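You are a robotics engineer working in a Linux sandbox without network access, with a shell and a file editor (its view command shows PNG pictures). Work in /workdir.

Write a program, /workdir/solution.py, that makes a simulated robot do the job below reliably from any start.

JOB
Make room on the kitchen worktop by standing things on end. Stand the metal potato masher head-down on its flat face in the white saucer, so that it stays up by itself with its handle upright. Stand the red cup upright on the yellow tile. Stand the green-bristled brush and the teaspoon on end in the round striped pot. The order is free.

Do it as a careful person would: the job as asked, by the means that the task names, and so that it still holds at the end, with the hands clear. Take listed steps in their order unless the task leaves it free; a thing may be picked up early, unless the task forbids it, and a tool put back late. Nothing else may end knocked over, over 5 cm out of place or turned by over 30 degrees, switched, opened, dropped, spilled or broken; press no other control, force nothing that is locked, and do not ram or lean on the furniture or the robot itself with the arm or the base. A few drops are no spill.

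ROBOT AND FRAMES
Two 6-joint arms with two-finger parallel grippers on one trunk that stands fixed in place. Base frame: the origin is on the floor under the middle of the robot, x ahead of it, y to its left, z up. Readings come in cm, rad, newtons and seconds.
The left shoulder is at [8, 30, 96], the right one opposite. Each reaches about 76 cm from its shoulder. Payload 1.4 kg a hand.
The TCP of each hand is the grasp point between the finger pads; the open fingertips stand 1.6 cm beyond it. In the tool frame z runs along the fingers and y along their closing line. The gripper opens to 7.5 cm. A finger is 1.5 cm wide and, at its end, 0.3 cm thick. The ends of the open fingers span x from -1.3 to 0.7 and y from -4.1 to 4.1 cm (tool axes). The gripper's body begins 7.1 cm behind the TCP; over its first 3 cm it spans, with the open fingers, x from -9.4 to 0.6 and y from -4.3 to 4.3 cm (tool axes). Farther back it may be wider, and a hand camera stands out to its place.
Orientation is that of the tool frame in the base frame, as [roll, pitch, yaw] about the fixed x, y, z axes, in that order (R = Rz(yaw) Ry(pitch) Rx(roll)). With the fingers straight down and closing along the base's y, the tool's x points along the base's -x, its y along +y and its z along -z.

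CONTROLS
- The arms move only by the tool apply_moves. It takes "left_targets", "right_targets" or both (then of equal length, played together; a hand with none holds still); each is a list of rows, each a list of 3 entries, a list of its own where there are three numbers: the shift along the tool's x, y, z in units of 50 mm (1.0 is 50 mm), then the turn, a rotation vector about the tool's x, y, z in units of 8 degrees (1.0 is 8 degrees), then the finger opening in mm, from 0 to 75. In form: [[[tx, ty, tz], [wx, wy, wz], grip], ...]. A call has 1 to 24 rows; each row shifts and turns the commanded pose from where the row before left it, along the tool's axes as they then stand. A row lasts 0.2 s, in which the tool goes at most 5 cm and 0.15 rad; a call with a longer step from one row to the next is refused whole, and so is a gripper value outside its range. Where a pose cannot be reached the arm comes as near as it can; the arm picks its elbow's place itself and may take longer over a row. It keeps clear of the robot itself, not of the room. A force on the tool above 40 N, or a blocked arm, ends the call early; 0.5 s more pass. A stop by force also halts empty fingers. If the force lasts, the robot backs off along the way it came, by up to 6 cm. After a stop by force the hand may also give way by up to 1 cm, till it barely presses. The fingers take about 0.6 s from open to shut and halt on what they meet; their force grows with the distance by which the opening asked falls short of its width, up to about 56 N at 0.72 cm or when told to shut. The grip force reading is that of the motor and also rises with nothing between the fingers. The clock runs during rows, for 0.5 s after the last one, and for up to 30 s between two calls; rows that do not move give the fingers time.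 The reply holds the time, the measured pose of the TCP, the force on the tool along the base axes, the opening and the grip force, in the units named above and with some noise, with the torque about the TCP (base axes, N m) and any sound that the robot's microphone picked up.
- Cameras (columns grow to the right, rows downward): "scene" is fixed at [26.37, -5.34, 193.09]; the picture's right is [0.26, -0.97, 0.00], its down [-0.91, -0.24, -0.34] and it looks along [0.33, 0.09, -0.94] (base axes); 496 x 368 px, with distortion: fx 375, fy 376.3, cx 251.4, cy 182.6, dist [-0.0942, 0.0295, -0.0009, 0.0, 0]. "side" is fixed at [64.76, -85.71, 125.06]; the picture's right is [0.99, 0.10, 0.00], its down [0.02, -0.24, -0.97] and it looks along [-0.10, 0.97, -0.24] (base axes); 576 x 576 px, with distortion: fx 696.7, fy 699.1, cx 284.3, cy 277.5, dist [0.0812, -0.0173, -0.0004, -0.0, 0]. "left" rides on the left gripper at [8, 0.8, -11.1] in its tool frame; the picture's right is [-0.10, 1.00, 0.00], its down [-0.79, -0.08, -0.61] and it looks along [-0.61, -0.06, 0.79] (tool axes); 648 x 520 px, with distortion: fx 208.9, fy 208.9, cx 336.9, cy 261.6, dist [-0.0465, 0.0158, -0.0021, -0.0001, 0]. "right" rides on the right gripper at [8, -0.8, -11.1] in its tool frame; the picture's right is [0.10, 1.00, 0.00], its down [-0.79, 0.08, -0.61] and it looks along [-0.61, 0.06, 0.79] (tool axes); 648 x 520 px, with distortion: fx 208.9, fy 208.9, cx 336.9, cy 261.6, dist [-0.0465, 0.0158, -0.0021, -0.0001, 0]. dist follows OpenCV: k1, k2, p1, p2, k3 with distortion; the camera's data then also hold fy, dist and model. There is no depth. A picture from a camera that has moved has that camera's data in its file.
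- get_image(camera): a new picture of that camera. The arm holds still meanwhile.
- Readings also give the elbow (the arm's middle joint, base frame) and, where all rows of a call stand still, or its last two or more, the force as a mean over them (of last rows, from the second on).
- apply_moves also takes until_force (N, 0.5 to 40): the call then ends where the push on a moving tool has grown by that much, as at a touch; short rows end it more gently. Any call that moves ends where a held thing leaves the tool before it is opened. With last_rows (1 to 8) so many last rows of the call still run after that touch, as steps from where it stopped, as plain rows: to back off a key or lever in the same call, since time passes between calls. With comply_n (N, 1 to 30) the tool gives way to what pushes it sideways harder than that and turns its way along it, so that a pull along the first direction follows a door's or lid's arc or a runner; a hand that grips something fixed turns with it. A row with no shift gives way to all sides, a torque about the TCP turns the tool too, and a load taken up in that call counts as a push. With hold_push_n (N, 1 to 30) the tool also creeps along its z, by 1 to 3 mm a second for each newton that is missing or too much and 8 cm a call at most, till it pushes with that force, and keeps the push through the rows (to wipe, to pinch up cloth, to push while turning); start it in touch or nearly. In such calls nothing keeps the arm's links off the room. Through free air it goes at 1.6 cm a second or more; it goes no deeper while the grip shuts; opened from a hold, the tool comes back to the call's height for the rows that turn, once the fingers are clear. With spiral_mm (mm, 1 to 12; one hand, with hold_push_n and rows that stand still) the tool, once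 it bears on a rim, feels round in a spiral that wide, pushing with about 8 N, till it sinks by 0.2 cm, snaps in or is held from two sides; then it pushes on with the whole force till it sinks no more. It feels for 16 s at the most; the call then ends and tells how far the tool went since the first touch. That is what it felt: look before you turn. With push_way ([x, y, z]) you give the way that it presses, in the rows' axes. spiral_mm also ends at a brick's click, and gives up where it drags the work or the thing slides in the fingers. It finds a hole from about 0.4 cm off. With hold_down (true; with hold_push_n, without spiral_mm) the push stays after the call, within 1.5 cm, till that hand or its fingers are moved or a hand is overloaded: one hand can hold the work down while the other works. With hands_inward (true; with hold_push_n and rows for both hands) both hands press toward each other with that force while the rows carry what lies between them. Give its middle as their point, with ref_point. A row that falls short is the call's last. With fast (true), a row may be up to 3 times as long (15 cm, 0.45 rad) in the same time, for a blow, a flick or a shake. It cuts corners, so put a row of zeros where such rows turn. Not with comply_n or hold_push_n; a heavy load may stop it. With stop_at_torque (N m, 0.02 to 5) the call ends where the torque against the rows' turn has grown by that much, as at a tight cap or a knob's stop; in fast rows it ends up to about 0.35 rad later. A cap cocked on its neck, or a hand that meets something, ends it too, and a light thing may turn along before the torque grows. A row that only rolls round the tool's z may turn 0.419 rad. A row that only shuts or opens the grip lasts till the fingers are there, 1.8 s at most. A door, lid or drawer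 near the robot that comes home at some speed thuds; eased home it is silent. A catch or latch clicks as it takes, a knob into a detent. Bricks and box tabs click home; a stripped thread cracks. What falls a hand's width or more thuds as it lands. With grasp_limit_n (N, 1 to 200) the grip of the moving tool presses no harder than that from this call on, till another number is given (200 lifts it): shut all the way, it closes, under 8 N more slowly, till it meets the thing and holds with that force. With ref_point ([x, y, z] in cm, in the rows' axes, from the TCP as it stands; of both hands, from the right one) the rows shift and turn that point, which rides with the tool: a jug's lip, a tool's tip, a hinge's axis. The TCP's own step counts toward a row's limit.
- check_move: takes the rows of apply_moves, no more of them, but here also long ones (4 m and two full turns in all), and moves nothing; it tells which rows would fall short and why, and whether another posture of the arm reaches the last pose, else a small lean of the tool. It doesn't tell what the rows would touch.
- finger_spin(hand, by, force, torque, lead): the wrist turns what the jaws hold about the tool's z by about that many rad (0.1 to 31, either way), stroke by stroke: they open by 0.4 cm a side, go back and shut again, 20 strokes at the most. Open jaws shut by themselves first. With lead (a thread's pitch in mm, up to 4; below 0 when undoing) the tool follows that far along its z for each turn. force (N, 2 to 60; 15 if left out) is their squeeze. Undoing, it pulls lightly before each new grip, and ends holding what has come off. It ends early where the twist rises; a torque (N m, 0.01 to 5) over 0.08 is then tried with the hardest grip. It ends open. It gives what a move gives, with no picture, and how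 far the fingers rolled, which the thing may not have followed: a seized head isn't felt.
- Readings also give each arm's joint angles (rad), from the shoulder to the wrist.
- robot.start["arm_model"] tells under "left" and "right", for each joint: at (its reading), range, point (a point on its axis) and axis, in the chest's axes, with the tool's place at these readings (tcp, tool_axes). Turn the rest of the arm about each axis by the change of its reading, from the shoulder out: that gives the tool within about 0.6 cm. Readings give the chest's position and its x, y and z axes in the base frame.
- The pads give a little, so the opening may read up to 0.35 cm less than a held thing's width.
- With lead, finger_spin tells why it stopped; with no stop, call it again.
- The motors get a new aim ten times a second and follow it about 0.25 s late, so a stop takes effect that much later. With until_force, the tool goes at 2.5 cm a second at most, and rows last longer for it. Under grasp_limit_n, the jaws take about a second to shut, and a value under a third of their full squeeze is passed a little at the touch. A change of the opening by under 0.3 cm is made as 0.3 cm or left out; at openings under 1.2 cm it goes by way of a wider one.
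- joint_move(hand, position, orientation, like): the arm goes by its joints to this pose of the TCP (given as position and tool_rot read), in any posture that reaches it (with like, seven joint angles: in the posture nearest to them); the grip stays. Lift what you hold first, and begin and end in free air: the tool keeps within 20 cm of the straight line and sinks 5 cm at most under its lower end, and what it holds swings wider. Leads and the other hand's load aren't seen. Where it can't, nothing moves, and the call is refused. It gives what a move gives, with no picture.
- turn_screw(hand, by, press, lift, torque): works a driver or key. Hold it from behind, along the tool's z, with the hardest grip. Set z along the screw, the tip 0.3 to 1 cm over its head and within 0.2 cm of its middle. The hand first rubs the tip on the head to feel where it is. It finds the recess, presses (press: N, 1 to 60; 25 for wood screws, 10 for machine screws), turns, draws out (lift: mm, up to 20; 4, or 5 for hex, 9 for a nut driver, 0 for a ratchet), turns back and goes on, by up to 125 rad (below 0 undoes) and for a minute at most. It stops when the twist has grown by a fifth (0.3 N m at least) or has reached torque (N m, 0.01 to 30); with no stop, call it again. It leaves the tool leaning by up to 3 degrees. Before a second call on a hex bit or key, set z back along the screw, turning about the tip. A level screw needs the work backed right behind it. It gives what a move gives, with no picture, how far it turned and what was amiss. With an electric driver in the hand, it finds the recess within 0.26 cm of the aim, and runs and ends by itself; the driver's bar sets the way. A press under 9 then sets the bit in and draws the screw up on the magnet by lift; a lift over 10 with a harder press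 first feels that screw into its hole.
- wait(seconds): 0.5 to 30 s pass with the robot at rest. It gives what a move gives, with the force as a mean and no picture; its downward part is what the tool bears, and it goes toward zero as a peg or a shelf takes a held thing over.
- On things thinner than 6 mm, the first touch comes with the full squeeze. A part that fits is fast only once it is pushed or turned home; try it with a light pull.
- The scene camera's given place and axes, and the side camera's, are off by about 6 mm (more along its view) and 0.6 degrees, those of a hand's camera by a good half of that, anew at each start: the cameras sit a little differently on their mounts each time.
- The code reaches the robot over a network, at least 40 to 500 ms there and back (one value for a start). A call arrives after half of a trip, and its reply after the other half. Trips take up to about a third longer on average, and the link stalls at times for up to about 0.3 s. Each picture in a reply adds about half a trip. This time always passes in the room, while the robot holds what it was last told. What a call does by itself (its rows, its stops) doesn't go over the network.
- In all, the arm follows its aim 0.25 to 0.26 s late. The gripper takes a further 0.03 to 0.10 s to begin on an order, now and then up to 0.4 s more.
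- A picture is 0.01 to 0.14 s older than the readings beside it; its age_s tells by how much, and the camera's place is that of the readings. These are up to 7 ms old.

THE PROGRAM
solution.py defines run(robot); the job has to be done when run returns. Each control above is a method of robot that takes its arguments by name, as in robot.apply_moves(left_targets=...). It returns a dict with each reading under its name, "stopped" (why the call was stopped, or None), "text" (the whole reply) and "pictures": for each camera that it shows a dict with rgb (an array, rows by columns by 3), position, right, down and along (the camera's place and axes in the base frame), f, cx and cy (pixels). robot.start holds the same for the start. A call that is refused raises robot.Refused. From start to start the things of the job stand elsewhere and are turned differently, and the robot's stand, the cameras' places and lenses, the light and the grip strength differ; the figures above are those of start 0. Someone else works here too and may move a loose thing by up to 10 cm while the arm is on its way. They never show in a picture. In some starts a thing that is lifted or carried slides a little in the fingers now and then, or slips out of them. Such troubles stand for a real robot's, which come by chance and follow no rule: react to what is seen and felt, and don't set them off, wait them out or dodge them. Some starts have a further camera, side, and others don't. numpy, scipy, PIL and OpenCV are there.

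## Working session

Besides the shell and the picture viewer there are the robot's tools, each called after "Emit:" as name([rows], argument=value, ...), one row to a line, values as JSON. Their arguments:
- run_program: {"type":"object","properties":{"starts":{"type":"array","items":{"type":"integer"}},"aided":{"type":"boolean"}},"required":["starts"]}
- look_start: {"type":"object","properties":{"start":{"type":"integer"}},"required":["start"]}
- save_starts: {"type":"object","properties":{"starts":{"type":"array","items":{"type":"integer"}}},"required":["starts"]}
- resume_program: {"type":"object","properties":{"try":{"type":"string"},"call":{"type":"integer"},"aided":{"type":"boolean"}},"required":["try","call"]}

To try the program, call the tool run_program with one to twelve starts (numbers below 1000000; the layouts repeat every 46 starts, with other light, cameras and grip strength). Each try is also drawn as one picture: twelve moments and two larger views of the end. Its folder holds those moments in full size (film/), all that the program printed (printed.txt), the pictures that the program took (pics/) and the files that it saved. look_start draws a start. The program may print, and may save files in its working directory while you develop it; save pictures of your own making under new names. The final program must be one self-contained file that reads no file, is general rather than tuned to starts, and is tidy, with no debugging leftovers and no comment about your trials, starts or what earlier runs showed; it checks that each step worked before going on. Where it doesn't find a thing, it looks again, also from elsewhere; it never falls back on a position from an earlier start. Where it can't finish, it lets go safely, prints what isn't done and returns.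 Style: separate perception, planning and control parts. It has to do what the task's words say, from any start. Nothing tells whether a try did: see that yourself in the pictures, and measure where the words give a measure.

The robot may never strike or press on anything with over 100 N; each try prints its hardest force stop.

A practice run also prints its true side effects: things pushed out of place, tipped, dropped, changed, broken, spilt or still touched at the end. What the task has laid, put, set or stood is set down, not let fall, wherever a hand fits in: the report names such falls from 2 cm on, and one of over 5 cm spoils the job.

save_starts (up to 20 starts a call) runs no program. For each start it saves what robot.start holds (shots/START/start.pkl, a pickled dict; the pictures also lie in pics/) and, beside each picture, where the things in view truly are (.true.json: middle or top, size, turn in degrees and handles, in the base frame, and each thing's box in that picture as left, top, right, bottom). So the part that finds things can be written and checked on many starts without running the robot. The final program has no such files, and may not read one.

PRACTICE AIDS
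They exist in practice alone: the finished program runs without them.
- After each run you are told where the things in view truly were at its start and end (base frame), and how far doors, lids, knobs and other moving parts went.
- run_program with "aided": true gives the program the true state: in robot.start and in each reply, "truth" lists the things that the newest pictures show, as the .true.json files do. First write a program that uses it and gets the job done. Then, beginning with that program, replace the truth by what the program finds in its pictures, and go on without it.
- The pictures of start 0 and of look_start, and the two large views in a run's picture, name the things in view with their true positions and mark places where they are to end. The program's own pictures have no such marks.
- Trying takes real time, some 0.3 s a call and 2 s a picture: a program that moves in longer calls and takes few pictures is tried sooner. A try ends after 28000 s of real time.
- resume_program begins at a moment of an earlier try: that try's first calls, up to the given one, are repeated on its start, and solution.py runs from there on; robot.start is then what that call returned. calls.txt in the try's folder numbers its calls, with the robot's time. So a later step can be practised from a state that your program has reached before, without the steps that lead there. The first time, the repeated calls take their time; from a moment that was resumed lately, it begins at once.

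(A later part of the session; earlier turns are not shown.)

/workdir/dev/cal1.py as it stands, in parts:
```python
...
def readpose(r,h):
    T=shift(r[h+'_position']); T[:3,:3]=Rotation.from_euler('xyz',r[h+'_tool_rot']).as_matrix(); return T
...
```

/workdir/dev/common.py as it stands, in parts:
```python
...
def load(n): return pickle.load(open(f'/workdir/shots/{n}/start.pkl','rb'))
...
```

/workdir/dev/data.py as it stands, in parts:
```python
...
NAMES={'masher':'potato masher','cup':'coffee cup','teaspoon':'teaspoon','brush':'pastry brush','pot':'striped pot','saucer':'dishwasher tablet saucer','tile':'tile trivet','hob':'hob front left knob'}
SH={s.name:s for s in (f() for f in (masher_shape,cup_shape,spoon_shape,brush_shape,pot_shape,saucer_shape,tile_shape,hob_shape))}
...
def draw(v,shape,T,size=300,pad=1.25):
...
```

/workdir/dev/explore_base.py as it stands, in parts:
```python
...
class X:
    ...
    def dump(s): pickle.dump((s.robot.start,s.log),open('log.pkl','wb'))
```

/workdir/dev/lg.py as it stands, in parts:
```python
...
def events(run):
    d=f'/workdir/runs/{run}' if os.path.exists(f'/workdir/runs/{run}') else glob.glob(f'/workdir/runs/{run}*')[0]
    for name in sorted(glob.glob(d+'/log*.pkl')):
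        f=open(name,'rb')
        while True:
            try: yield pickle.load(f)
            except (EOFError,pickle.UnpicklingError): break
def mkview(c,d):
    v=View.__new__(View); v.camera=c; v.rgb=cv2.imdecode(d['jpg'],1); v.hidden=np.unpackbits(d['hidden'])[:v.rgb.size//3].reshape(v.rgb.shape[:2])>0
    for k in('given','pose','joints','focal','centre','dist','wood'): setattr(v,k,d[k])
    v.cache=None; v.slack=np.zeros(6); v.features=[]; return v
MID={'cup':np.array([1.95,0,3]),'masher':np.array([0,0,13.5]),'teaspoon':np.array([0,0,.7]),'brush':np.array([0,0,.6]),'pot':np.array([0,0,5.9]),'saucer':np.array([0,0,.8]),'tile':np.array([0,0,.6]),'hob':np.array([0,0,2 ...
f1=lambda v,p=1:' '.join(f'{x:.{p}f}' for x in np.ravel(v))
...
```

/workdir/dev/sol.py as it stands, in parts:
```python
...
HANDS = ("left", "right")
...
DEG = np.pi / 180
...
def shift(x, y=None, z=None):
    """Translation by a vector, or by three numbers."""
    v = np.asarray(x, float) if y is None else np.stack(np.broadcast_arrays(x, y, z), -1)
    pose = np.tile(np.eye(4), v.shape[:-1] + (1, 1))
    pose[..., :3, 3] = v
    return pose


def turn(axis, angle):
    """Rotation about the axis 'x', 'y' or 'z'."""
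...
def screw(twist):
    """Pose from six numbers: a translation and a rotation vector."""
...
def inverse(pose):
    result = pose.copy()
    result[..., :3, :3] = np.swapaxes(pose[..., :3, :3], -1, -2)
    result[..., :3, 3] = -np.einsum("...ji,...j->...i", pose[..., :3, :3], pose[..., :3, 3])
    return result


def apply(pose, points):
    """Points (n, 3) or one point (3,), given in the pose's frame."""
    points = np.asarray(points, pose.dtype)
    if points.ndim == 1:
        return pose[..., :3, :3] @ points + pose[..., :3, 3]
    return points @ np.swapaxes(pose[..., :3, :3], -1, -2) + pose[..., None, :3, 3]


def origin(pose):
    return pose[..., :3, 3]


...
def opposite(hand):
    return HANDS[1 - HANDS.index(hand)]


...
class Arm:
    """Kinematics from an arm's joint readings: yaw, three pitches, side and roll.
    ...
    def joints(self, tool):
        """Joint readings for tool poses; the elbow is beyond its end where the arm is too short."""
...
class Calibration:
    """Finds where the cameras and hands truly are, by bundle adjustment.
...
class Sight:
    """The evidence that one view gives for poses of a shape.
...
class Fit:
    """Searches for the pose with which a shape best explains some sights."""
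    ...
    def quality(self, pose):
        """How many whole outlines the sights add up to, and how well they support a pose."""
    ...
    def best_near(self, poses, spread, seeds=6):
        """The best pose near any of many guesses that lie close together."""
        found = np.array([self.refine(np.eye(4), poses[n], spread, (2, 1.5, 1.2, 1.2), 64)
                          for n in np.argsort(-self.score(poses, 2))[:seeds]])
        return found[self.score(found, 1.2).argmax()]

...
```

```bash
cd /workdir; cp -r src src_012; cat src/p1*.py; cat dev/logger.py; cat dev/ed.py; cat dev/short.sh
```

```text
# ======================================================================
# Geometry and kinematics
# ======================================================================

def unit(v):
    return v / np.maximum(np.linalg.norm(v, axis=-1, keepdims=True), 1e-9)


def shift(x, y=None, z=None):
    """Translation by a vector, or by three numbers."""
    v = np.asarray(x, float) if y is None else np.stack(np.broadcast_arrays(x, y, z), -1)
    pose = np.tile(np.eye(4), v.shape[:-1] + (1, 1))
    pose[..., :3, 3] = v
    return pose


def turn(axis, angle):
    """Rotation about the axis 'x', 'y' or 'z'."""
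    i, j = {"x": (1, 2), "y": (2, 0), "z": (0, 1)}[axis]
    pose = np.tile(np.eye(4), np.shape(angle) + (1, 1))
    pose[..., i, i] = pose[..., j, j] = np.cos(angle)
    pose[..., j, i] = np.sin(angle)
    pose[..., i, j] = -np.sin(angle)
    return pose


def screw(twist):
    """Pose from six numbers: a translation and a rotation vector."""
    twist = np.asarray(twist, float)
    pose = shift(twist[..., :3])
    matrices = Rotation.from_rotvec(twist[..., 3:].reshape(-1, 3)).as_matrix()
    pose[..., :3, :3] = matrices.reshape(twist.shape[:-1] + (3, 3))
    return pose


def unscrew(pose):
    vectors = Rotation.from_matrix(pose[..., :3, :3].reshape(-1, 3, 3)).as_rotvec()
    return np.concatenate([pose[..., :3, 3], vectors.reshape(pose.shape[:-2] + (3,))], -1)


def inverse(pose):
    result = pose.copy()
    result[..., :3, :3] = np.swapaxes(pose[..., :3, :3], -1, -2)
    result[..., :3, 3] = -np.einsum("...ji,...j->...i", pose[..., :3, :3], pose[..., :3, 3])
    return result


def apply(pose, points):
    """Points (n, 3) or one point (3,), given in the pose's frame."""
    points = np.asarray(points, pose.dtype)
    if points.ndim == 1:
        return pose[..., :3, :3] @ points + pose[..., :3, 3]
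    return points @ np.swapaxes(pose[..., :3, :3], -1, -2) + pose[..., None, :3, 3]


def origin(pose):
    return pose[..., :3, 3]


def apart(a, b):
    """Level distance between two poses."""
    return np.linalg.norm(a[..., :2, 3] - b[..., :2, 3], axis=-1)


def offset(a, b, lever=10.0):
    """How far two poses differ, counting their turn by what it does at a lever's end."""
    twist = unscrew(inverse(a) @ b)
    return np.linalg.norm(twist[..., :3], axis=-1) + lever * np.linalg.norm(twist[..., 3:], axis=-1)


def angle_between(a, b):
    return np.arccos(np.clip(np.sum(unit(a) * unit(b), -1), -1, 1))


def grid(*axes):
    """Every combination of the axes' values, as one flat array for each axis."""
    return [a.ravel() for a in np.meshgrid(*axes, indexing="ij")]


def batches(count, size):
    """The numbers up to a count, in runs of about a size."""
    return np.array_split(np.arange(count), count // size + 1)


def subdivide(start, goal, marks, step):
    """Postures between two, so dense that the marks on the arm move about a step at a time."""
    moves = np.diff(marks(np.linspace(start, goal, 5)), axis=0)
    return np.linspace(start, goal, int(4 * np.linalg.norm(moves, axis=-1).max() / step) + 2)


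def opposite(hand):
    return HANDS[1 - HANDS.index(hand)]


def tool_pose(position, heading, tilt, roll=0.0):
    """Tool whose fingers are tilted from straight down toward the heading."""
    return shift(position) @ turn("z", heading) @ turn("y", np.pi - tilt) @ turn("z", roll)


@dataclass
class Arm:
    """Kinematics from an arm's joint readings: yaw, three pitches, side and roll.

    Without errors it gives the pose that the robot reads, with them the true one.
    errors: 6 joint offsets, 3 sags of the pitch joints, 3 for a shift of the whole arm.
    """
    hand: str
    errors: np.ndarray = field(default_factory=lambda: np.zeros(12))

    SHOULDER, UPPER, FORE, WRIST, TOOL = 2.0, 26.4, (-6.0, 0, 24.5), 7.4, (4.4, 0, 16.65)
    # The elbow is kept well short of straight, where a soft arm is hard to hold still.
    LOW = np.array([-2.5, -1.53, 0.5, -1.535, -1.535, -2.059])
    HIGH = np.array([2.5, 2.05, 3.05, 1.535, 1.535, 2.059])
    HOME = np.array([0, 0.137, 2.065, 0.935, 0, 0])
    ELBOW_IN_TRANSIT = 0.75

    def __post_init__(self):
        """The position readings are about right at home, in spite of the offsets."""
        self.side = 1 if self.hand == "left" else -1
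        self.base = np.array([6.0, 30.0 * self.side, 96.0])
        drift = origin(self._chain(self.HOME + self._offset(self.HOME))[-1]
                       - self._chain(self.HOME)[-1])
        self.base += self.errors[9:] - drift

    def _offset(self, q):
        chain = np.triu(np.ones((3, 3)))
        lever = np.sin(q[..., 1:4] @ chain - [0, 0.24, 0]) @ chain.T
        offset = self.errors[:6] + np.zeros_like(q)
        offset[..., 1:4] += self.errors[6:9] * (lever - [1.5, 1.2, 0.5])
        return offset

    def _chain(self, q):
        q = np.moveaxis(q, -1, 0)
        upper = shift(self.base) @ turn("z", q[0]) @ shift(self.SHOULDER, 0, 0) @ turn("y", q[1])
        fore = upper @ shift(0, 0, self.UPPER) @ turn("y", q[2])
        wrist = fore @ shift(self.FORE) @ turn("y", q[3])
        knuckle = wrist @ shift(0, 0, self.WRIST) @ turn("x", q[4])
        return upper, fore, wrist, knuckle @ turn("z", q[5]) @ shift(self.TOOL)

    def links(self, q):
        """Poses of upper arm, forearm, wrist and tool."""
        q = np.asarray(q, float)
        return self._chain(q + self._offset(q))

    def tool(self, q):
        return self.links(q)[-1]

    def joints(self, tool):
        """Joint readings for tool poses; the elbow is beyond its end where the arm is too short."""
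        x, y, z = np.moveaxis(apply(tool, -np.array(self.TOOL)) - self.base, -1, 0)
        yaw = np.arctan2(y, x)
        cos, sin = np.cos(yaw)[..., None], np.sin(yaw)[..., None]
        ahead = cos * tool[..., 0, :3] + sin * tool[..., 1, :3]
        aside = cos * tool[..., 1, :3] - sin * tool[..., 0, :3]
        pitch = (np.arctan2(ahead[..., 2], tool[..., 2, 2]) + 1) % (2 * np.pi) - 1
        side = -np.arcsin(np.clip(aside[..., 2], -1, 1))
        roll = np.arctan2(aside[..., 0], aside[..., 1])
        out = np.hypot(x, y) - self.SHOULDER - self.WRIST * np.sin(pitch)
        up = z - self.WRIST * np.cos(pitch)
        upper, fore = self.UPPER, np.linalg.norm(self.FORE)
        cosine = (out ** 2 + up ** 2 - upper ** 2 - fore ** 2) / (2 * upper * fore)
        bend = np.arccos(np.clip(cosine, -1, 1))
        shoulder = np.arctan2(out, up) - np.arctan2(fore * np.sin(bend),
                                                    upper + fore * np.cos(bend))
        elbow = bend + np.arctan2(-self.FORE[0], self.FORE[2])
        q = np.stack([yaw, shoulder, elbow, pitch - shoulder - elbow, side, roll], -1)
        return q - self._offset(q - self.errors[:6])

    def outlooks(self):
        """A stock of postures with the hand over the worktop, and their tool poses."""
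        q = np.random.default_rng(0).uniform((-1.1, -0.8, self.ELBOW_IN_TRANSIT, -1.4, -1.2, -1.8),
                                             (1.1, 1.7, 2.7, 1.4, 1.2, 1.8), (60000, 6))
        tools = np.concatenate([self.tool(some) for some in np.split(q, 10)])
        fit = (tools[:, 0, 3] > 24) & (np.abs(tools[:, 2, 3] - 113) < 17) & (tools[:, 2, 2] < 0.3)
        return q[fit], tools[fit]

    def within_limits(self, q, least_elbow=LOW[2]):
        """The nearest posture allowed; an arm that is too straight draws its hand in."""
        short = np.maximum(least_elbow - q[..., 2:3], 0)
        return np.clip(q + short * (0, -0.49, 1, -0.51, 0, 0), self.LOW, self.HIGH)

    def leeway(self, q):
        """How far the joints are from their ends; below zero where out of reach."""
        return np.minimum(q - self.LOW, self.HIGH - q).min(-1)


# ---- dev only
import pickle as _pk, time as _tm, traceback as _tb, resource as _rs, os as _os
_F=[open('log0.pkl','wb')]; _T0=_tm.time(); _CAP=750
class _Cap(BaseException): pass
def note(kind,*a):
    if kind=='picture':
        c,v,t=a; a=(c,dict(given=v.given,pose=v.pose,joints=v.joints,focal=v.focal,centre=v.centre,dist=v.dist,wood=v.wood,hidden=np.packbits(v.hidden),jpg=cv2.imencode('.png',v.rgb,[cv2.IMWRITE_PNG_COMPRESSION,1])[1]),t)
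    if kind=='move': a=a[:3]+({**{k:x for k,x in a[3].items() if k!='pictures'},'wall':_tm.time()-_T0},)
    if kind=='plan': a=a[:2]+(vars(a[2]),)+a[3:]
    if _F[-1].tell()>35e6: _F.append(open(f'log{len(_F)}.pkl','wb'))
    _pk.dump((kind,_tm.process_time(),a),_F[-1]); _F[-1].flush()
    if kind=='move' and (a[3]['time']>_CAP or _os.path.exists('/workdir/STOP')): raise _Cap
def run(robot):
    cv2.setNumThreads(1)
    j=Job(robot); C=j.eyes.calibration; adj=C.adjust
    def adjust(t):
        adj(t); note('cal',C.errors,[v.pose for v in C.views],len(C.matches),C.mounts)
    C.adjust=adjust
    try: j.run()
    except _Cap: print('CAP')
    finally: print('cpu',round(_tm.process_time()),'MB',_rs.getrusage(0).ru_maxrss//1024,'wall',round(_tm.time()-_T0))
def sub(f,a,b,n=1):
    f='/workdir/src/'+[x for x in __import__('os').listdir('/workdir/src') if x.startswith(f)][0]
    s=open(f).read(); assert s.count(a)>=1,(f,a); assert n==0 or s.count(a)==1,('many',f,a); open(f,'w').write(s.replace(a,b))
def between(f,a,b,new):
    f='/workdir/src/'+[x for x in __import__('os').listdir('/workdir/src') if x.startswith(f)][0]
    s=open(f).read(); i=s.index(a); j=s.index(b,i) if b else len(s); open(f,'w').write(s[:i]+new+s[j:])
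#!/bin/bash
python3 lg.py "$@" | sed -E 's/ d [-0-9. ]+\| was/ was/; s/teaspoon/sp/g; s/ \| slid [-0-9. ]+(y-?[0-9]+)?//; s/ \| kept [-0-9. ]+(y-?[0-9]+)?//; s/stopped in row/row/; s/ +$//' | cut -c1-150
```

```bash
cd /workdir; cat dev/fake.py; cat dev/fk.sh; ls runs; du -sh runs; df -h . | tail -1
```

```text
"""offline kinematic simulator: fake robot + eyes from truth.  fake.py "(layouts)" [v]"""
from data import *
import sol, io, contextlib
cv2.setNumThreads(1)
class Refused(Exception): pass
class FakeRobot:
    Refused=Refused
    def __init__(s,n,trouble=0):
        s.start=load(n); t=truth(n); s.rng=np.random.default_rng(n); s.trouble=trouble
        s.true={k:tpose(k,t[NAMES[k]]) for k in NAMES if NAMES[k] in t}
        s.arms={h:Arm(h) for h in HANDS}; s.aim={h:readpose(s.start,h) for h in HANDS}; s.q={h:s.arms[h].joints(s.aim[h]) for h in HANDS}
        s.w={h:7.5 for h in HANDS}; s.held={}; s.t=0; s.calls=0; s.pics=0; s.gap=(9,''); s.inpot=set()
    def apply_moves(s,**k):
        (key,rows),=k.items(); h=key.split('_')[0]; A=s.arms[h]; s.calls+=1; s.t+=.8; stop=None; Q=[]
        if len(rows)>24 or any(np.linalg.norm(r[0])>1 or np.linalg.norm(r[1])*8*DEG>.15 or not 0<=r[2]<=75 for r in rows): raise Refused('long')
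        for t,w,g in rows:
            s.t+=.2; s.aim[h]=s.aim[h]@screw(np.r_[np.array(t)*5,np.array(w)*8*DEG]); c=A.joints(s.aim[h]); H=Motion.FRICTION*s.rng.uniform(.6,1.6,6)
            s.q[h]=np.clip(s.q[h],c-H,c+H); T=A.tool(s.q[h]); Q.append(s.q[h])
            if h in s.held:
                k,G=s.held[h]; s.true[k]=T@G
                if g>0:
                    del s.held[h]; s.settle(k)
                elif s.rng.uniform()<s.trouble*.01 and s.true[k][2,3]>92.5:
                    if s.rng.uniform()<.5: del s.held[h]; s.settle(k,True); stop='left the tool'; s.w[h]=0; s.aim[h]=T; break
                    s.held[h]=k,screw(s.rng.normal(size=6)*[.7,0,.7,0,.12,0])@G
            elif g==0 and s.w[h]>0:
                k=min(('masher','cup','teaspoon','brush'),key=lambda k:SH[k].distance(apply(inverse(s.true[k]),origin(T))))
                if SH[k].distance(apply(inverse(s.true[k]),origin(T)))<(3.3 if k=='cup' else 1.8):
                    s.held[h]=k,inverse(s.plan.hold.seated); s.w[h]={'masher':.44,'cup':6.3,'teaspoon':.6,'brush':s.plan.hold.width}[k]
            if h not in s.held: s.w[h]=g/10
        if len(rows)>5 and s.job.world.hob.pose is not None or s.job.world.hob.pose is None: s.check(h,np.array(Q))
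        r={'stopped':stop,'time':s.t}
        for h in HANDS:
            T=s.arms[h].tool(s.q[h]); r.update({h+'_position':origin(T),h+'_tool_rot':Rotation.from_matrix(T[:3,:3]).as_euler('xyz'),h+'_grip_width':s.w[h]})
        return r
    def check(s,h,Q):
        sp=Space(s.job.eyes,h); sp.boxes=np.concatenate([Space.KITCHEN[1:]+origin(s.true['hob']),Space.TRUNK])
        sp.things=[Thing(SH[k],pose=P) for k,P in s.true.items() if k!='hob' and k not in s.inpot and not(h in s.held and s.held[h][0]==k) and k!=getattr(s,'target',0)]
        g=sp.clearance(Q,s.w[h]).min()
        if g<s.gap[0]: s.gap=(g,f'{h[0]}@{s.t:.0f}')
    def settle(s,k,slip=False):
        P=s.true[k]; low=apply(P,SH[k].hull); low=low[low[:,2].argmin()]
        if k in('teaspoon','brush') and np.linalg.norm(low[:2]-s.true['pot'][:2,3])<3: s.inpot.add(k); return
        R=SH[k].rests; r=R[np.argmax(R[:,2,:3]@P[2,:3])]
        if slip: r=R[s.rng.integers(len(R))]
        L=P@inverse(r); z=91+sum(t*(apart(L,s.true[b])<d) for b,d,t in(('tile',5,1.2),('saucer',3,.45)))
        s.true[k]=shift(*L[:2,3],z)@turn('z',np.arctan2(L[1,0],L[0,0]))@r
def simulate(n,trouble=0,verbose=False):
    R=FakeRobot(n,trouble); log=[]
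    def note(kind,*a):
        if kind=='plan': R.plan=Plan(a[1],a[2],None); R.target=a[0]; log.append(f'{a[0][:3]}:{a[1][0]}{a[2].cost:.1f}{"" if a[3] else ">"}')
        if kind=='setback': log.append(f'[{R.t:.0f} {a[0][:44]}]')
        if verbose and kind=='move': print(f'{R.t:.0f}',a[0][0],f1(origin(a[1])),a[2])
    sol.note=note; j=R.job=Job(R); W=j.world
    def see(cams=(),*w):
        R.pics+=len(cams)
        for th in [W.hob]+W.loose:
            if th.hand: th.pose=R.true[th.name]
            elif not th.stowed and th.name in R.true: th.pose,th.lost=R.true[th.name],False
        return []
    def pic(c): R.pics+=1; return 1
    def fg(th,*a): th.grasp=R.held[th.hand][1]
    j.eyes.picture=pic; j.eyes.calibrate=j.eyes.look=see; W.follow_grasp=fg; W.lean=lambda *a:np.zeros(3)
    t=time.process_time(); o=io.StringIO()
    with contextlib.redirect_stdout(sys.stdout if verbose else o): j.run()
    print(n,'OK' if 'All four' in o.getvalue() else 'FAIL',f'move {R.t:.0f}s calls {R.calls} pics {R.pics} cpu {time.process_time()-t:.0f} gap {R.gap[0]:.1f}{R.gap[1]}',' '.join(log),flush=True)
f1=lambda v,p=1:' '.join(f'{x:.{p}f}' for x in np.ravel(v))
if __name__=='__main__':
    for n in eval(sys.argv[1]): simulate(n,float(sys.argv[2]) if len(sys.argv)>2 else 0,len(sys.argv)>3)
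    import resource; print('MB',resource.getrusage(0).ru_maxrss//1024)
#!/bin/bash
export OMP_NUM_THREADS=1 OPENBLAS_NUM_THREADS=1
(python3 fake.py "range(0,23)" $1 > a.txt 2>&1 & python3 fake.py "range(23,46)" $1 > b.txt 2>&1; wait)
cat a.txt b.txt | sed -E 's/move ([0-9]+)s calls [0-9]+ pics [0-9]+ cpu ([0-9]+) gap/\1 c\2/; s/ mas:l1\.[0-9]//; s/ cup:r[01]\.[0-9]//; s/ OK//; s/tea:/t/g; s/bru:/b/g; s/@[0-9]+//' | cut -c1-200 | paste -sd'|' | fold -w 4000
004_start2
005_start13
005_start3
005_start7
006_start10
006_start9
007_start0
008_start12
008_start18
008_start3
008_start5
009_start0
009_start1
009_start11
009_start4
009_start6
009_start8
010_start6
011_start46
011_start47
011_start52
011_start57
011_start68
011_start90
012_start114
012_start115
012_start136
012_start92
012_start93
012_start99
1.4G	runs
/dev/vda        252G  3.2G   78G   4% /
```

```bash
cd /workdir/dev; cat data.py | head -60; cat lg.py; cat gd.py; ls ../runs/012_start115
```

```text
from cal1 import *
NAMES={'masher':'potato masher','cup':'coffee cup','teaspoon':'teaspoon','brush':'pastry brush','pot':'striped pot','saucer':'dishwasher tablet saucer','tile':'tile trivet','hob':'hob front left knob'}
SH={s.name:s for s in (f() for f in (masher_shape,cup_shape,spoon_shape,brush_shape,pot_shape,saucer_shape,tile_shape,hob_shape))}
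def tpose(name,t):
    T=shift(*t['centre'][:2],91)
    if name in('hob','pot','saucer'): return T
    return T@turn('z',t['yaw']*DEG)@shift(-1.95*(name=='cup'),0,0)
RUNS=('006_start9','006_start10','005_start7','005_start13','005_start3')
def oldrun(run):
    C=pickle.load(open(f'../runs/{run}/cal.pkl','rb')); n=int(run.split('start')[1])
    for v in C.views:
        v.cache=None
        v.hidden[:]=False
        if v.camera in HANDS:
            v.hide_blocks([apply(inverse(C.mount(v.camera)),b) for b in Body.blocks(7.5)])
            v.hide_balls(Body.centres(C.arms[v.camera].links(v.joints),7.5)[Body.LINKS],Body.RADII[Body.LINKS])
        v.balance(np.array([5,.17,.25],np.float32))
        v.true={k:tpose(k,t) for k in NAMES for t in (v.truth or []) if t['name']==NAMES[k]}
    return C
def draw(v,shape,T,size=300,pad=1.25):
    loc=inverse(v.pose)@T; c=origin(inverse(loc)); P,Tn,A,B,N=shape.edges.transpose(1,0,2); ray=P-c
    n=np.cross(Tn,ray); d=np.linalg.norm(n,axis=1); n=n/d[:,None]; ext=np.hypot((A*n).sum(1),(B*n).sum(1)); ext=ext/np.sqrt(np.maximum(1-(ext/d)**2,.1))
    vis=(N*ray).sum(1)<=0; uv=v.pixels(apply(loc,P+n*ext[:,None]))[vis]
    lo,hi=uv.min(0),uv.max(0); s=size/max((hi-lo).max()*pad,20); m=(lo+hi)/2
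    M=np.array([[s,0,size/2-s*m[0]],[0,s,size/2-s*m[1]]],float)
    rgb=np.where(v.hidden[...,None],v.rgb//2+np.array([0,0,60],np.uint8),v.rgb)
    im=cv2.warpAffine(rgb,M,(size,size),flags=cv2.INTER_CUBIC)
    for p in uv: cv2.circle(im,tuple(np.rint((M@np.r_[p,1])*16).astype(int).tolist()),18,(0,255,255),-1,cv2.LINE_AA,4)
    return np.ascontiguousarray(im[::-1,::-1]) if v.camera in HANDS else im
from data import *
def events(run):
    d=f'/workdir/runs/{run}' if os.path.exists(f'/workdir/runs/{run}') else glob.glob(f'/workdir/runs/{run}*')[0]
    for name in sorted(glob.glob(d+'/log*.pkl')):
        f=open(name,'rb')
        while True:
            try: yield pickle.load(f)
            except (EOFError,pickle.UnpicklingError): break
def mkview(c,d):
    v=View.__new__(View); v.camera=c; v.rgb=cv2.imdecode(d['jpg'],1); v.hidden=np.unpackbits(d['hidden'])[:v.rgb.size//3].reshape(v.rgb.shape[:2])>0
    for k in('given','pose','joints','focal','centre','dist','wood'): setattr(v,k,d[k])
    v.cache=None; v.slack=np.zeros(6); v.features=[]; return v
MID={'cup':np.array([1.95,0,3]),'masher':np.array([0,0,13.5]),'teaspoon':np.array([0,0,.7]),'brush':np.array([0,0,.6]),'pot':np.array([0,0,5.9]),'saucer':np.array([0,0,.8]),'tile':np.array([0,0,.6]),'hob':np.array([0,0,2])}
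f1=lambda v,p=1:' '.join(f'{x:.{p}f}' for x in np.ravel(v))
def timeline(run,what='mpsfg',t0=0,t1=1e9):
    T={}; t=0; call=0; npic=-1; last={}; A={h:Arm(h) for h in HANDS}; arms=dict(A)
    for kind,cpu,a in events(run):
        o=None
        def err(name,P):
            if NAMES[name] not in T: return '?'
            e=T[NAMES[name]]; return f1(apply(P,MID[name])-e['centre'])+(f" y{(np.arctan2(P[1,0],P[0,0])/DEG-e['yaw']+180)%360-180:.0f}" if name not in('pot','saucer','hob') else '')
        if kind=='move':
            h,aim,g,r=a; t=r['time']; call+=1; P=readpose(r,h); last[h]=P; tw=unscrew(inverse(P)@aim); Q=arms[h].tool(A[h].joints(P))
            if 'm' in what: o=f"#{call} {h[0]} {f1(origin(Q))} lag {f1(origin(aim)-origin(P))} {f1(tw[3:]/DEG)} g{g:.0f}/{r[h+'_grip_width']} F{f1(r[h+'_force'],0)} {r['stopped'] or ''}"
        elif kind=='cal': arms={h:Arm(h,a[0][Calibration.SPAN[h]][:12]) for h in HANDS}
        elif kind=='picture':
            npic+=1; call+=1; ch=''
            for e in a[2] or []:
                if e['name'] in NAMES.values() and 'centre' in e:
                    if e['name'] in T and np.abs(np.subtract(T[e['name']]['centre'],e['centre'])).max()>.25: ch+=f" {e['name'][-6:]}->{f1(e['centre'])} y{e['yaw']:.0f}"
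                    T[e['name']]=e
            if 'p' in what or ch and 'c' in what: o=f"pic{npic} {a[0]}{ch}"
        elif kind in('search','follow'):
            if kind[0] in what: o=f"{kind} {a[0]} err {err(a[0],a[1])} q {f1(a[2:4],2)}"
        elif kind=='grasp':
            if 'g' in what: o=f"grasp {a[0]} err {err(a[0],a[1])} q {f1(a[2:4],2)} d {f1(a[4][:3])} {f1(a[4][3:]/DEG,0)} | was {err(a[0],a[5])} | kept {err(a[0],a[6])} | slid {err(a[0],a[7])} sc {f1(a[8:10])} tilt {np.arccos(abs(a[1][2,2 if a[0] in ('cup','masher') else 0]))/DEG:.0f}/{T.get(NAMES[a[0]],{}).get('tilt',0):.0f}"
        elif kind=='mosaic': o=f"mosaic {[err('teaspoon',p) for p in a[0]]} {f1(a[1],2)}" if 's' in what else None
        elif kind=='plan': H=a[2]; o=f"PLAN {a[0]} {a[1]} cost {H['cost']:.1f} {'berth' if a[3] else 'layby'} tcp {f1(origin(H['tools']))} z {f1(H['tools'][:3,2],2)}"
        elif kind=='gripped': o=f"GRIPPED {a[0]} w{a[2]} err {err(a[0],a[3]@a[4])}"
        elif kind=='release': o=f"RELEASE {a[0]} at {f1(origin(a[1]))}"
        elif kind=='fingers': o=f"fingers {a[0]} {f1(origin(a[1]),2)} q {f1(a[2:],2)}" if 's' in what else None
        else: o=f"{kind.upper()} {a}"
        if o and t0<=t<=t1: print(f'{t:.0f} {o}')

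def survey(run,upto=None):
    """views up to the first calibration (or picture number), with calibrated poses, and truth"""
    V=[]; T={}
    for kind,cpu,a in events(run):
        if kind=='picture':
            v=mkview(a[0],a[1]); V.append(v)
            for e in a[2] or []:
                if 'centre' in e: T[e['name']]=e
            v.T=dict(T)
        if kind=='cal':
            for v,p in zip(V,a[1]): v.pose=p
            if upto is None or len(V)>upto: return V,T,a
    return V,T,None
if __name__=='__main__': timeline(sys.argv[1],sys.argv[2],*map(float,sys.argv[3:]))
"""collect the grasp measurements of the logs into one small file"""
from lg import *
out=[]
for run in sys.argv[1:]:
    V=[];T={};t=0;last={};held=None
    for kind,cpu,a in events(run):
        if kind=='move': V=[]; wd={h:a[3][h+'_grip_width'] for h in HANDS}; t=a[3]['time']; last={h:readpose(a[3],h) for h in HANDS}
        if kind=='cal': arms={h:Arm(h,a[0][Calibration.SPAN[h]][:12]) for h in HANDS}
        if kind=='gripped': held=a[1]
        if kind=='picture':
            V.append((a[0],a[1]))
            for e in a[2] or []:
                if 'centre' in e: T[e['name']]=e
        if kind=='grasp' and T:
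            tool=arms[held].tool(Arm(held).joints(last[held]))
            out.append(dict(run=run[:3]+run[9:],t=t,name=a[0],V=V,tool=tool,was=inverse(tool)@a[5],old=inverse(tool)@a[1],T=dict(T),w=wd[held],hand=held))
pickle.dump(out,open('gd.pkl','wb')); print(len(out))
calls.txt
film
film.png
log0.pkl
log1.pkl
pics
printed.txt
solution.py
```

```bash
cd /workdir/dev; export OMP_NUM_THREADS=1 OPENBLAS_NUM_THREADS=1; cat > mt.py <<'E'
from lg import *
out=[]
for run in sys.argv[1:]:
    T={};V=[];last=None;s='';held=None;grasp=None;back=None;pics=[]
    for kind,cpu,a in events(run):
        if kind=='move': V=[]; last={h:readpose(a[3],h) for h in HANDS}; t=a[3]['time']
        if kind=='cal': arms={h:Arm(h,a[0][Calibration.SPAN[h]][:12]) for h in HANDS}
        if kind=='gripped': held=a[1]; name=a[0]; back=None; pics=[]
        if kind=='picture':
            V.append((a[0],a[1])); pics.append((a[0],a[1]))
            for e in a[2] or []:
                if 'centre' in e: T[e['name']]=e
        if kind=='grasp' and a[0]=='masher':
            tool=arms[held].tool(Arm(held).joints(last[held])); grasp=inverse(tool)@a[1]
            if back is None: back=[p for p in pics if p[0]==opposite(held)][-2]
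        if kind=='lean' and T:
            m,sa=T[NAMES['masher']],T[NAMES['saucer']]; tool=arms[held].tool(Arm(held).joints(last[held]))
            s+=f" [t{t:.0f} est {f1(a[0][:2]/DEG,0)} true tilt {m.get('tilt',0):.1f} mid-saucer {f1(np.subtract(m['centre'],sa['centre'])[:2])} believed foot {f1(origin(tool@grasp)-[*sa['centre'][:2],91.45])}]"
            out.append(dict(run=run,V=V,back=back,pose=tool@grasp,T=dict(T),hand=held))
    if T: m,sa=T[NAMES['masher']],T[NAMES['saucer']]; print(run,s,'END',m.get('tilt',0),f1(np.subtract(m['centre'],sa['centre'])[:2]))
print(m); pickle.dump(out,open('mt.pkl','wb'))
E
python3 mt.py 011_start46 011_start47 011_start52 011_start57 011_start68 011_start90 012_start114 012_start115 012_start136 012_start92 012_start93 012_start99
```

```text
Traceback (most recent call last):
  File "/workdir/dev/mt.py", line 15, in <module>
    if back is None: back=[p for p in pics if p[0]==opposite(held)][-2]
                          ~~~~~~~~~~~~~~~~~~~~~~~~~~~~~~~~~~~~~~~~~^^^^
IndexError: list index out of range
```

```bash
cd /workdir/dev; export OMP_NUM_THREADS=1 OPENBLAS_NUM_THREADS=1; sed -i 's/if back is None: back=\[p for p in pics if p\[0\]==opposite(held)\]\[-2\]/if back is None: back=([None]+[p for p in pics if p[0]==opposite(held)])[-2]/' mt.py; python3 mt.py 011_start46 011_start47 011_start52 011_start57 011_start68 011_start90 012_start114 012_start115 012_start136 012_start92 012_start93 012_start99
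```

```text
011_start46  [t114 est -1 1 true tilt 0.0 mid-saucer -0.1 -0.3 believed foot 0.1 -0.5 0.4] END 0 -0.1 -0.3
011_start47  [t124 est -1 -0 true tilt 0.0 mid-saucer 0.1 -0.1 believed foot 0.1 -0.2 0.6] END 0 0.1 -0.1
011_start52  [t148 est -1 -1 true tilt 0.0 mid-saucer 0.3 -0.4 believed foot 0.3 0.1 0.4] END 0 0.3 -0.4
011_start57  [t125 est -2 0 true tilt 0.0 mid-saucer 0.1 -0.5 believed foot 0.6 -0.4 0.7] END 0 0.1 -0.5
011_start68  [t114 est -2 -1 true tilt 0.0 mid-saucer 0.0 -0.9 believed foot 0.2 -0.4 0.9] END 0 0.0 -0.9
011_start90  [t145 est -2 -0 true tilt 0.0 mid-saucer -0.3 -0.3 believed foot -0.2 -0.3 0.7] END 0 -0.3 -0.3
012_start114  [t147 est -1 -2 true tilt 0.0 mid-saucer 0.3 -0.5 believed foot 0.3 -0.3 -0.5] END 0 0.3 -0.5
012_start115  [t144 est -2 -9 true tilt 4.0 mid-saucer 0.5 -0.5 believed foot 0.2 -0.3 0.4] [t156 est -3 -11 true tilt 5.0 mid-saucer 0.6 -1.1 believed foot 0.2 -0.8 0.9] [t169 est -3 -8 true tilt 6.0 mid-saucer 0.7 -1.6 believed foot 0.2 -1.6 1.0] [t264 est -1 0 true tilt 0.0 mid-saucer 0.2 -0.5 believed foot -0.0 0.0 0.1] END 0 0.2 -0.5
012_start136  [t155 est -1 1 true tilt 0.0 mid-saucer 0.1 -0.1 believed foot 0.3 -0.1 0.6] END 0 0.1 -0.1
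012_start92  [t132 est -1 -0 true tilt 0.0 mid-saucer -0.1 -0.2 believed foot 0.2 -0.4 0.3] END 0 -0.1 -0.2
012_start93  [t150 est -1 -0 true tilt 0.0 mid-saucer -0.2 -0.3 believed foot -0.2 0.1 0.2] END 0 -0.2 -0.3
012_start99  [t126 est -2 1 true tilt 0.0 mid-saucer -0.2 -0.2 believed foot 0.2 -0.1 0.7] END 0 -0.2 -0.2
{'name': 'potato masher', 'centre': [74.8, 17.8, 105.0], 'size': [6.6, 3.5, 27.0], 'yaw': -10.0, 'tilt': 0, 'foot_top_z': [91.5, 118.5]}
```

```bash
cd /workdir/dev; export OMP_NUM_THREADS=1 OPENBLAS_NUM_THREADS=1; cat > mt2.py <<'E'
from lg import *
D=pickle.load(open('mt.pkl','rb')); rng=np.random.default_rng(0); rows=[]
for d in D:
    views=[mkview(*v) for v in d['V']]; P=d['pose']; sh=SH['masher']; m,sa=d['T'][NAMES['masher']],d['T'][NAMES['saucer']]
    foot=shift(*P[:2,3],91.5)@turn('z',np.arctan2(P[1,0],P[0,0])); s=''
    for use in (0,1):
        if use and not d['run'].startswith('012'): continue
        back=mkview(*d['back']) if use else None
        fit=Fit([Sight(v,sh,foot,(),False,back if back and v.camera==back.camera else None) for v in views])
        spread=np.r_[0.5,0.5,0.15,np.array([5,4,3])*DEG]
        b=fit.best_near(screw(rng.normal(size=(4000,6))*spread),spread/3); Q=foot@b
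        s+=f" | lean {f1(Q[:2,2]/DEG)} foot {f1(Q[:2,3]-sa['centre'][:2])} miderr {f1(apply(Q,MID['masher'])-m['centre'])} q {f1(fit.quality(b),2)}"
    print(d['run'][:3],d['run'][9:],m['tilt'],s)
    if '115' in d['run']: rows.append(np.vstack([draw(v,sh,Q,330) for v in views]))
cv2.imwrite('../view/a.png',np.hstack(rows)[...,::-1])
E
python3 mt2.py
```

```text
011 46 0  | lean 1.0 -0.2 foot -0.1 -0.2 miderr 0.2 0.0 -0.2 q 1.36 0.33
011 47 0  | lean 0.5 -0.9 foot -0.1 -0.0 miderr -0.1 -0.1 0.2 q 1.35 0.34
011 52 0  | lean -0.9 -1.3 foot 0.4 0.3 miderr -0.1 0.3 0.0 q 1.21 0.40
011 57 0  | lean 0.6 -0.2 foot 0.3 -0.3 miderr 0.3 0.1 -0.1 q 1.36 0.29
011 68 0  | lean 1.3 -0.1 foot -0.4 -0.6 miderr -0.1 0.3 -0.1 q 1.36 0.31
011 90 0  | lean 0.7 -0.1 foot -0.5 -0.3 miderr -0.1 -0.0 -0.1 q 1.33 0.36
012 114 0  | lean 0.7 -0.9 foot 0.3 -0.5 miderr 0.2 -0.2 0.0 q 1.31 0.40 | lean 0.9 -0.3 foot 0.3 -0.5 miderr 0.2 -0.1 -0.0 q 1.31 0.40
012 115 4  | lean 3.1 -1.0 foot -0.2 -0.3 miderr 0.0 0.0 -0.4 q 1.37 0.35 | lean 5.1 -0.7 foot -0.5 -0.2 miderr 0.2 0.1 -0.4 q 1.38 0.34
012 115 5  | lean 5.4 -0.7 foot -0.6 -0.8 miderr 0.0 0.1 -0.3 q 1.38 0.35 | lean 6.3 -0.3 foot -0.8 -1.0 miderr 0.1 0.1 -0.3 q 1.38 0.36
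012 115 6  | lean 6.5 -0.3 foot -0.7 -1.5 miderr 0.1 0.1 -0.2 q 1.38 0.35 | lean 6.8 -0.1 foot -0.8 -1.5 miderr 0.1 0.1 -0.1 q 1.38 0.37
012 115 0  | lean 0.4 -0.6 foot 0.0 -0.1 miderr -0.1 0.3 -0.1 q 1.44 0.41 | lean 0.4 0.1 foot 0.1 -0.2 miderr 0.0 0.3 -0.1 q 1.44 0.36
012 136 0  | lean 0.5 0.7 foot 0.3 0.1 miderr 0.3 0.4 -0.0 q 1.26 0.32 | lean 1.4 0.5 foot 0.0 0.1 miderr 0.3 0.3 -0.1 q 1.28 0.30
012 92 0  | lean 0.3 -0.5 foot 0.1 -0.2 miderr 0.3 -0.2 -0.4 q 1.22 0.39 | lean 1.2 0.4 foot -0.2 -0.5 miderr 0.2 -0.2 -0.1 q 1.26 0.35
012 93 0  | lean 0.6 0.5 foot -0.6 -0.1 miderr -0.3 0.3 -0.2 q 1.37 0.34 | lean 0.7 -0.6 foot -0.6 0.1 miderr -0.3 0.3 -0.2 q 1.37 0.32
012 99 0  | lean 0.5 0.5 foot -0.4 -0.2 miderr -0.1 0.2 0.2 q 1.38 0.34 | lean -0.3 -0.2 foot -0.2 -0.1 miderr -0.1 -0.0 -0.0 q 1.40 0.32
```

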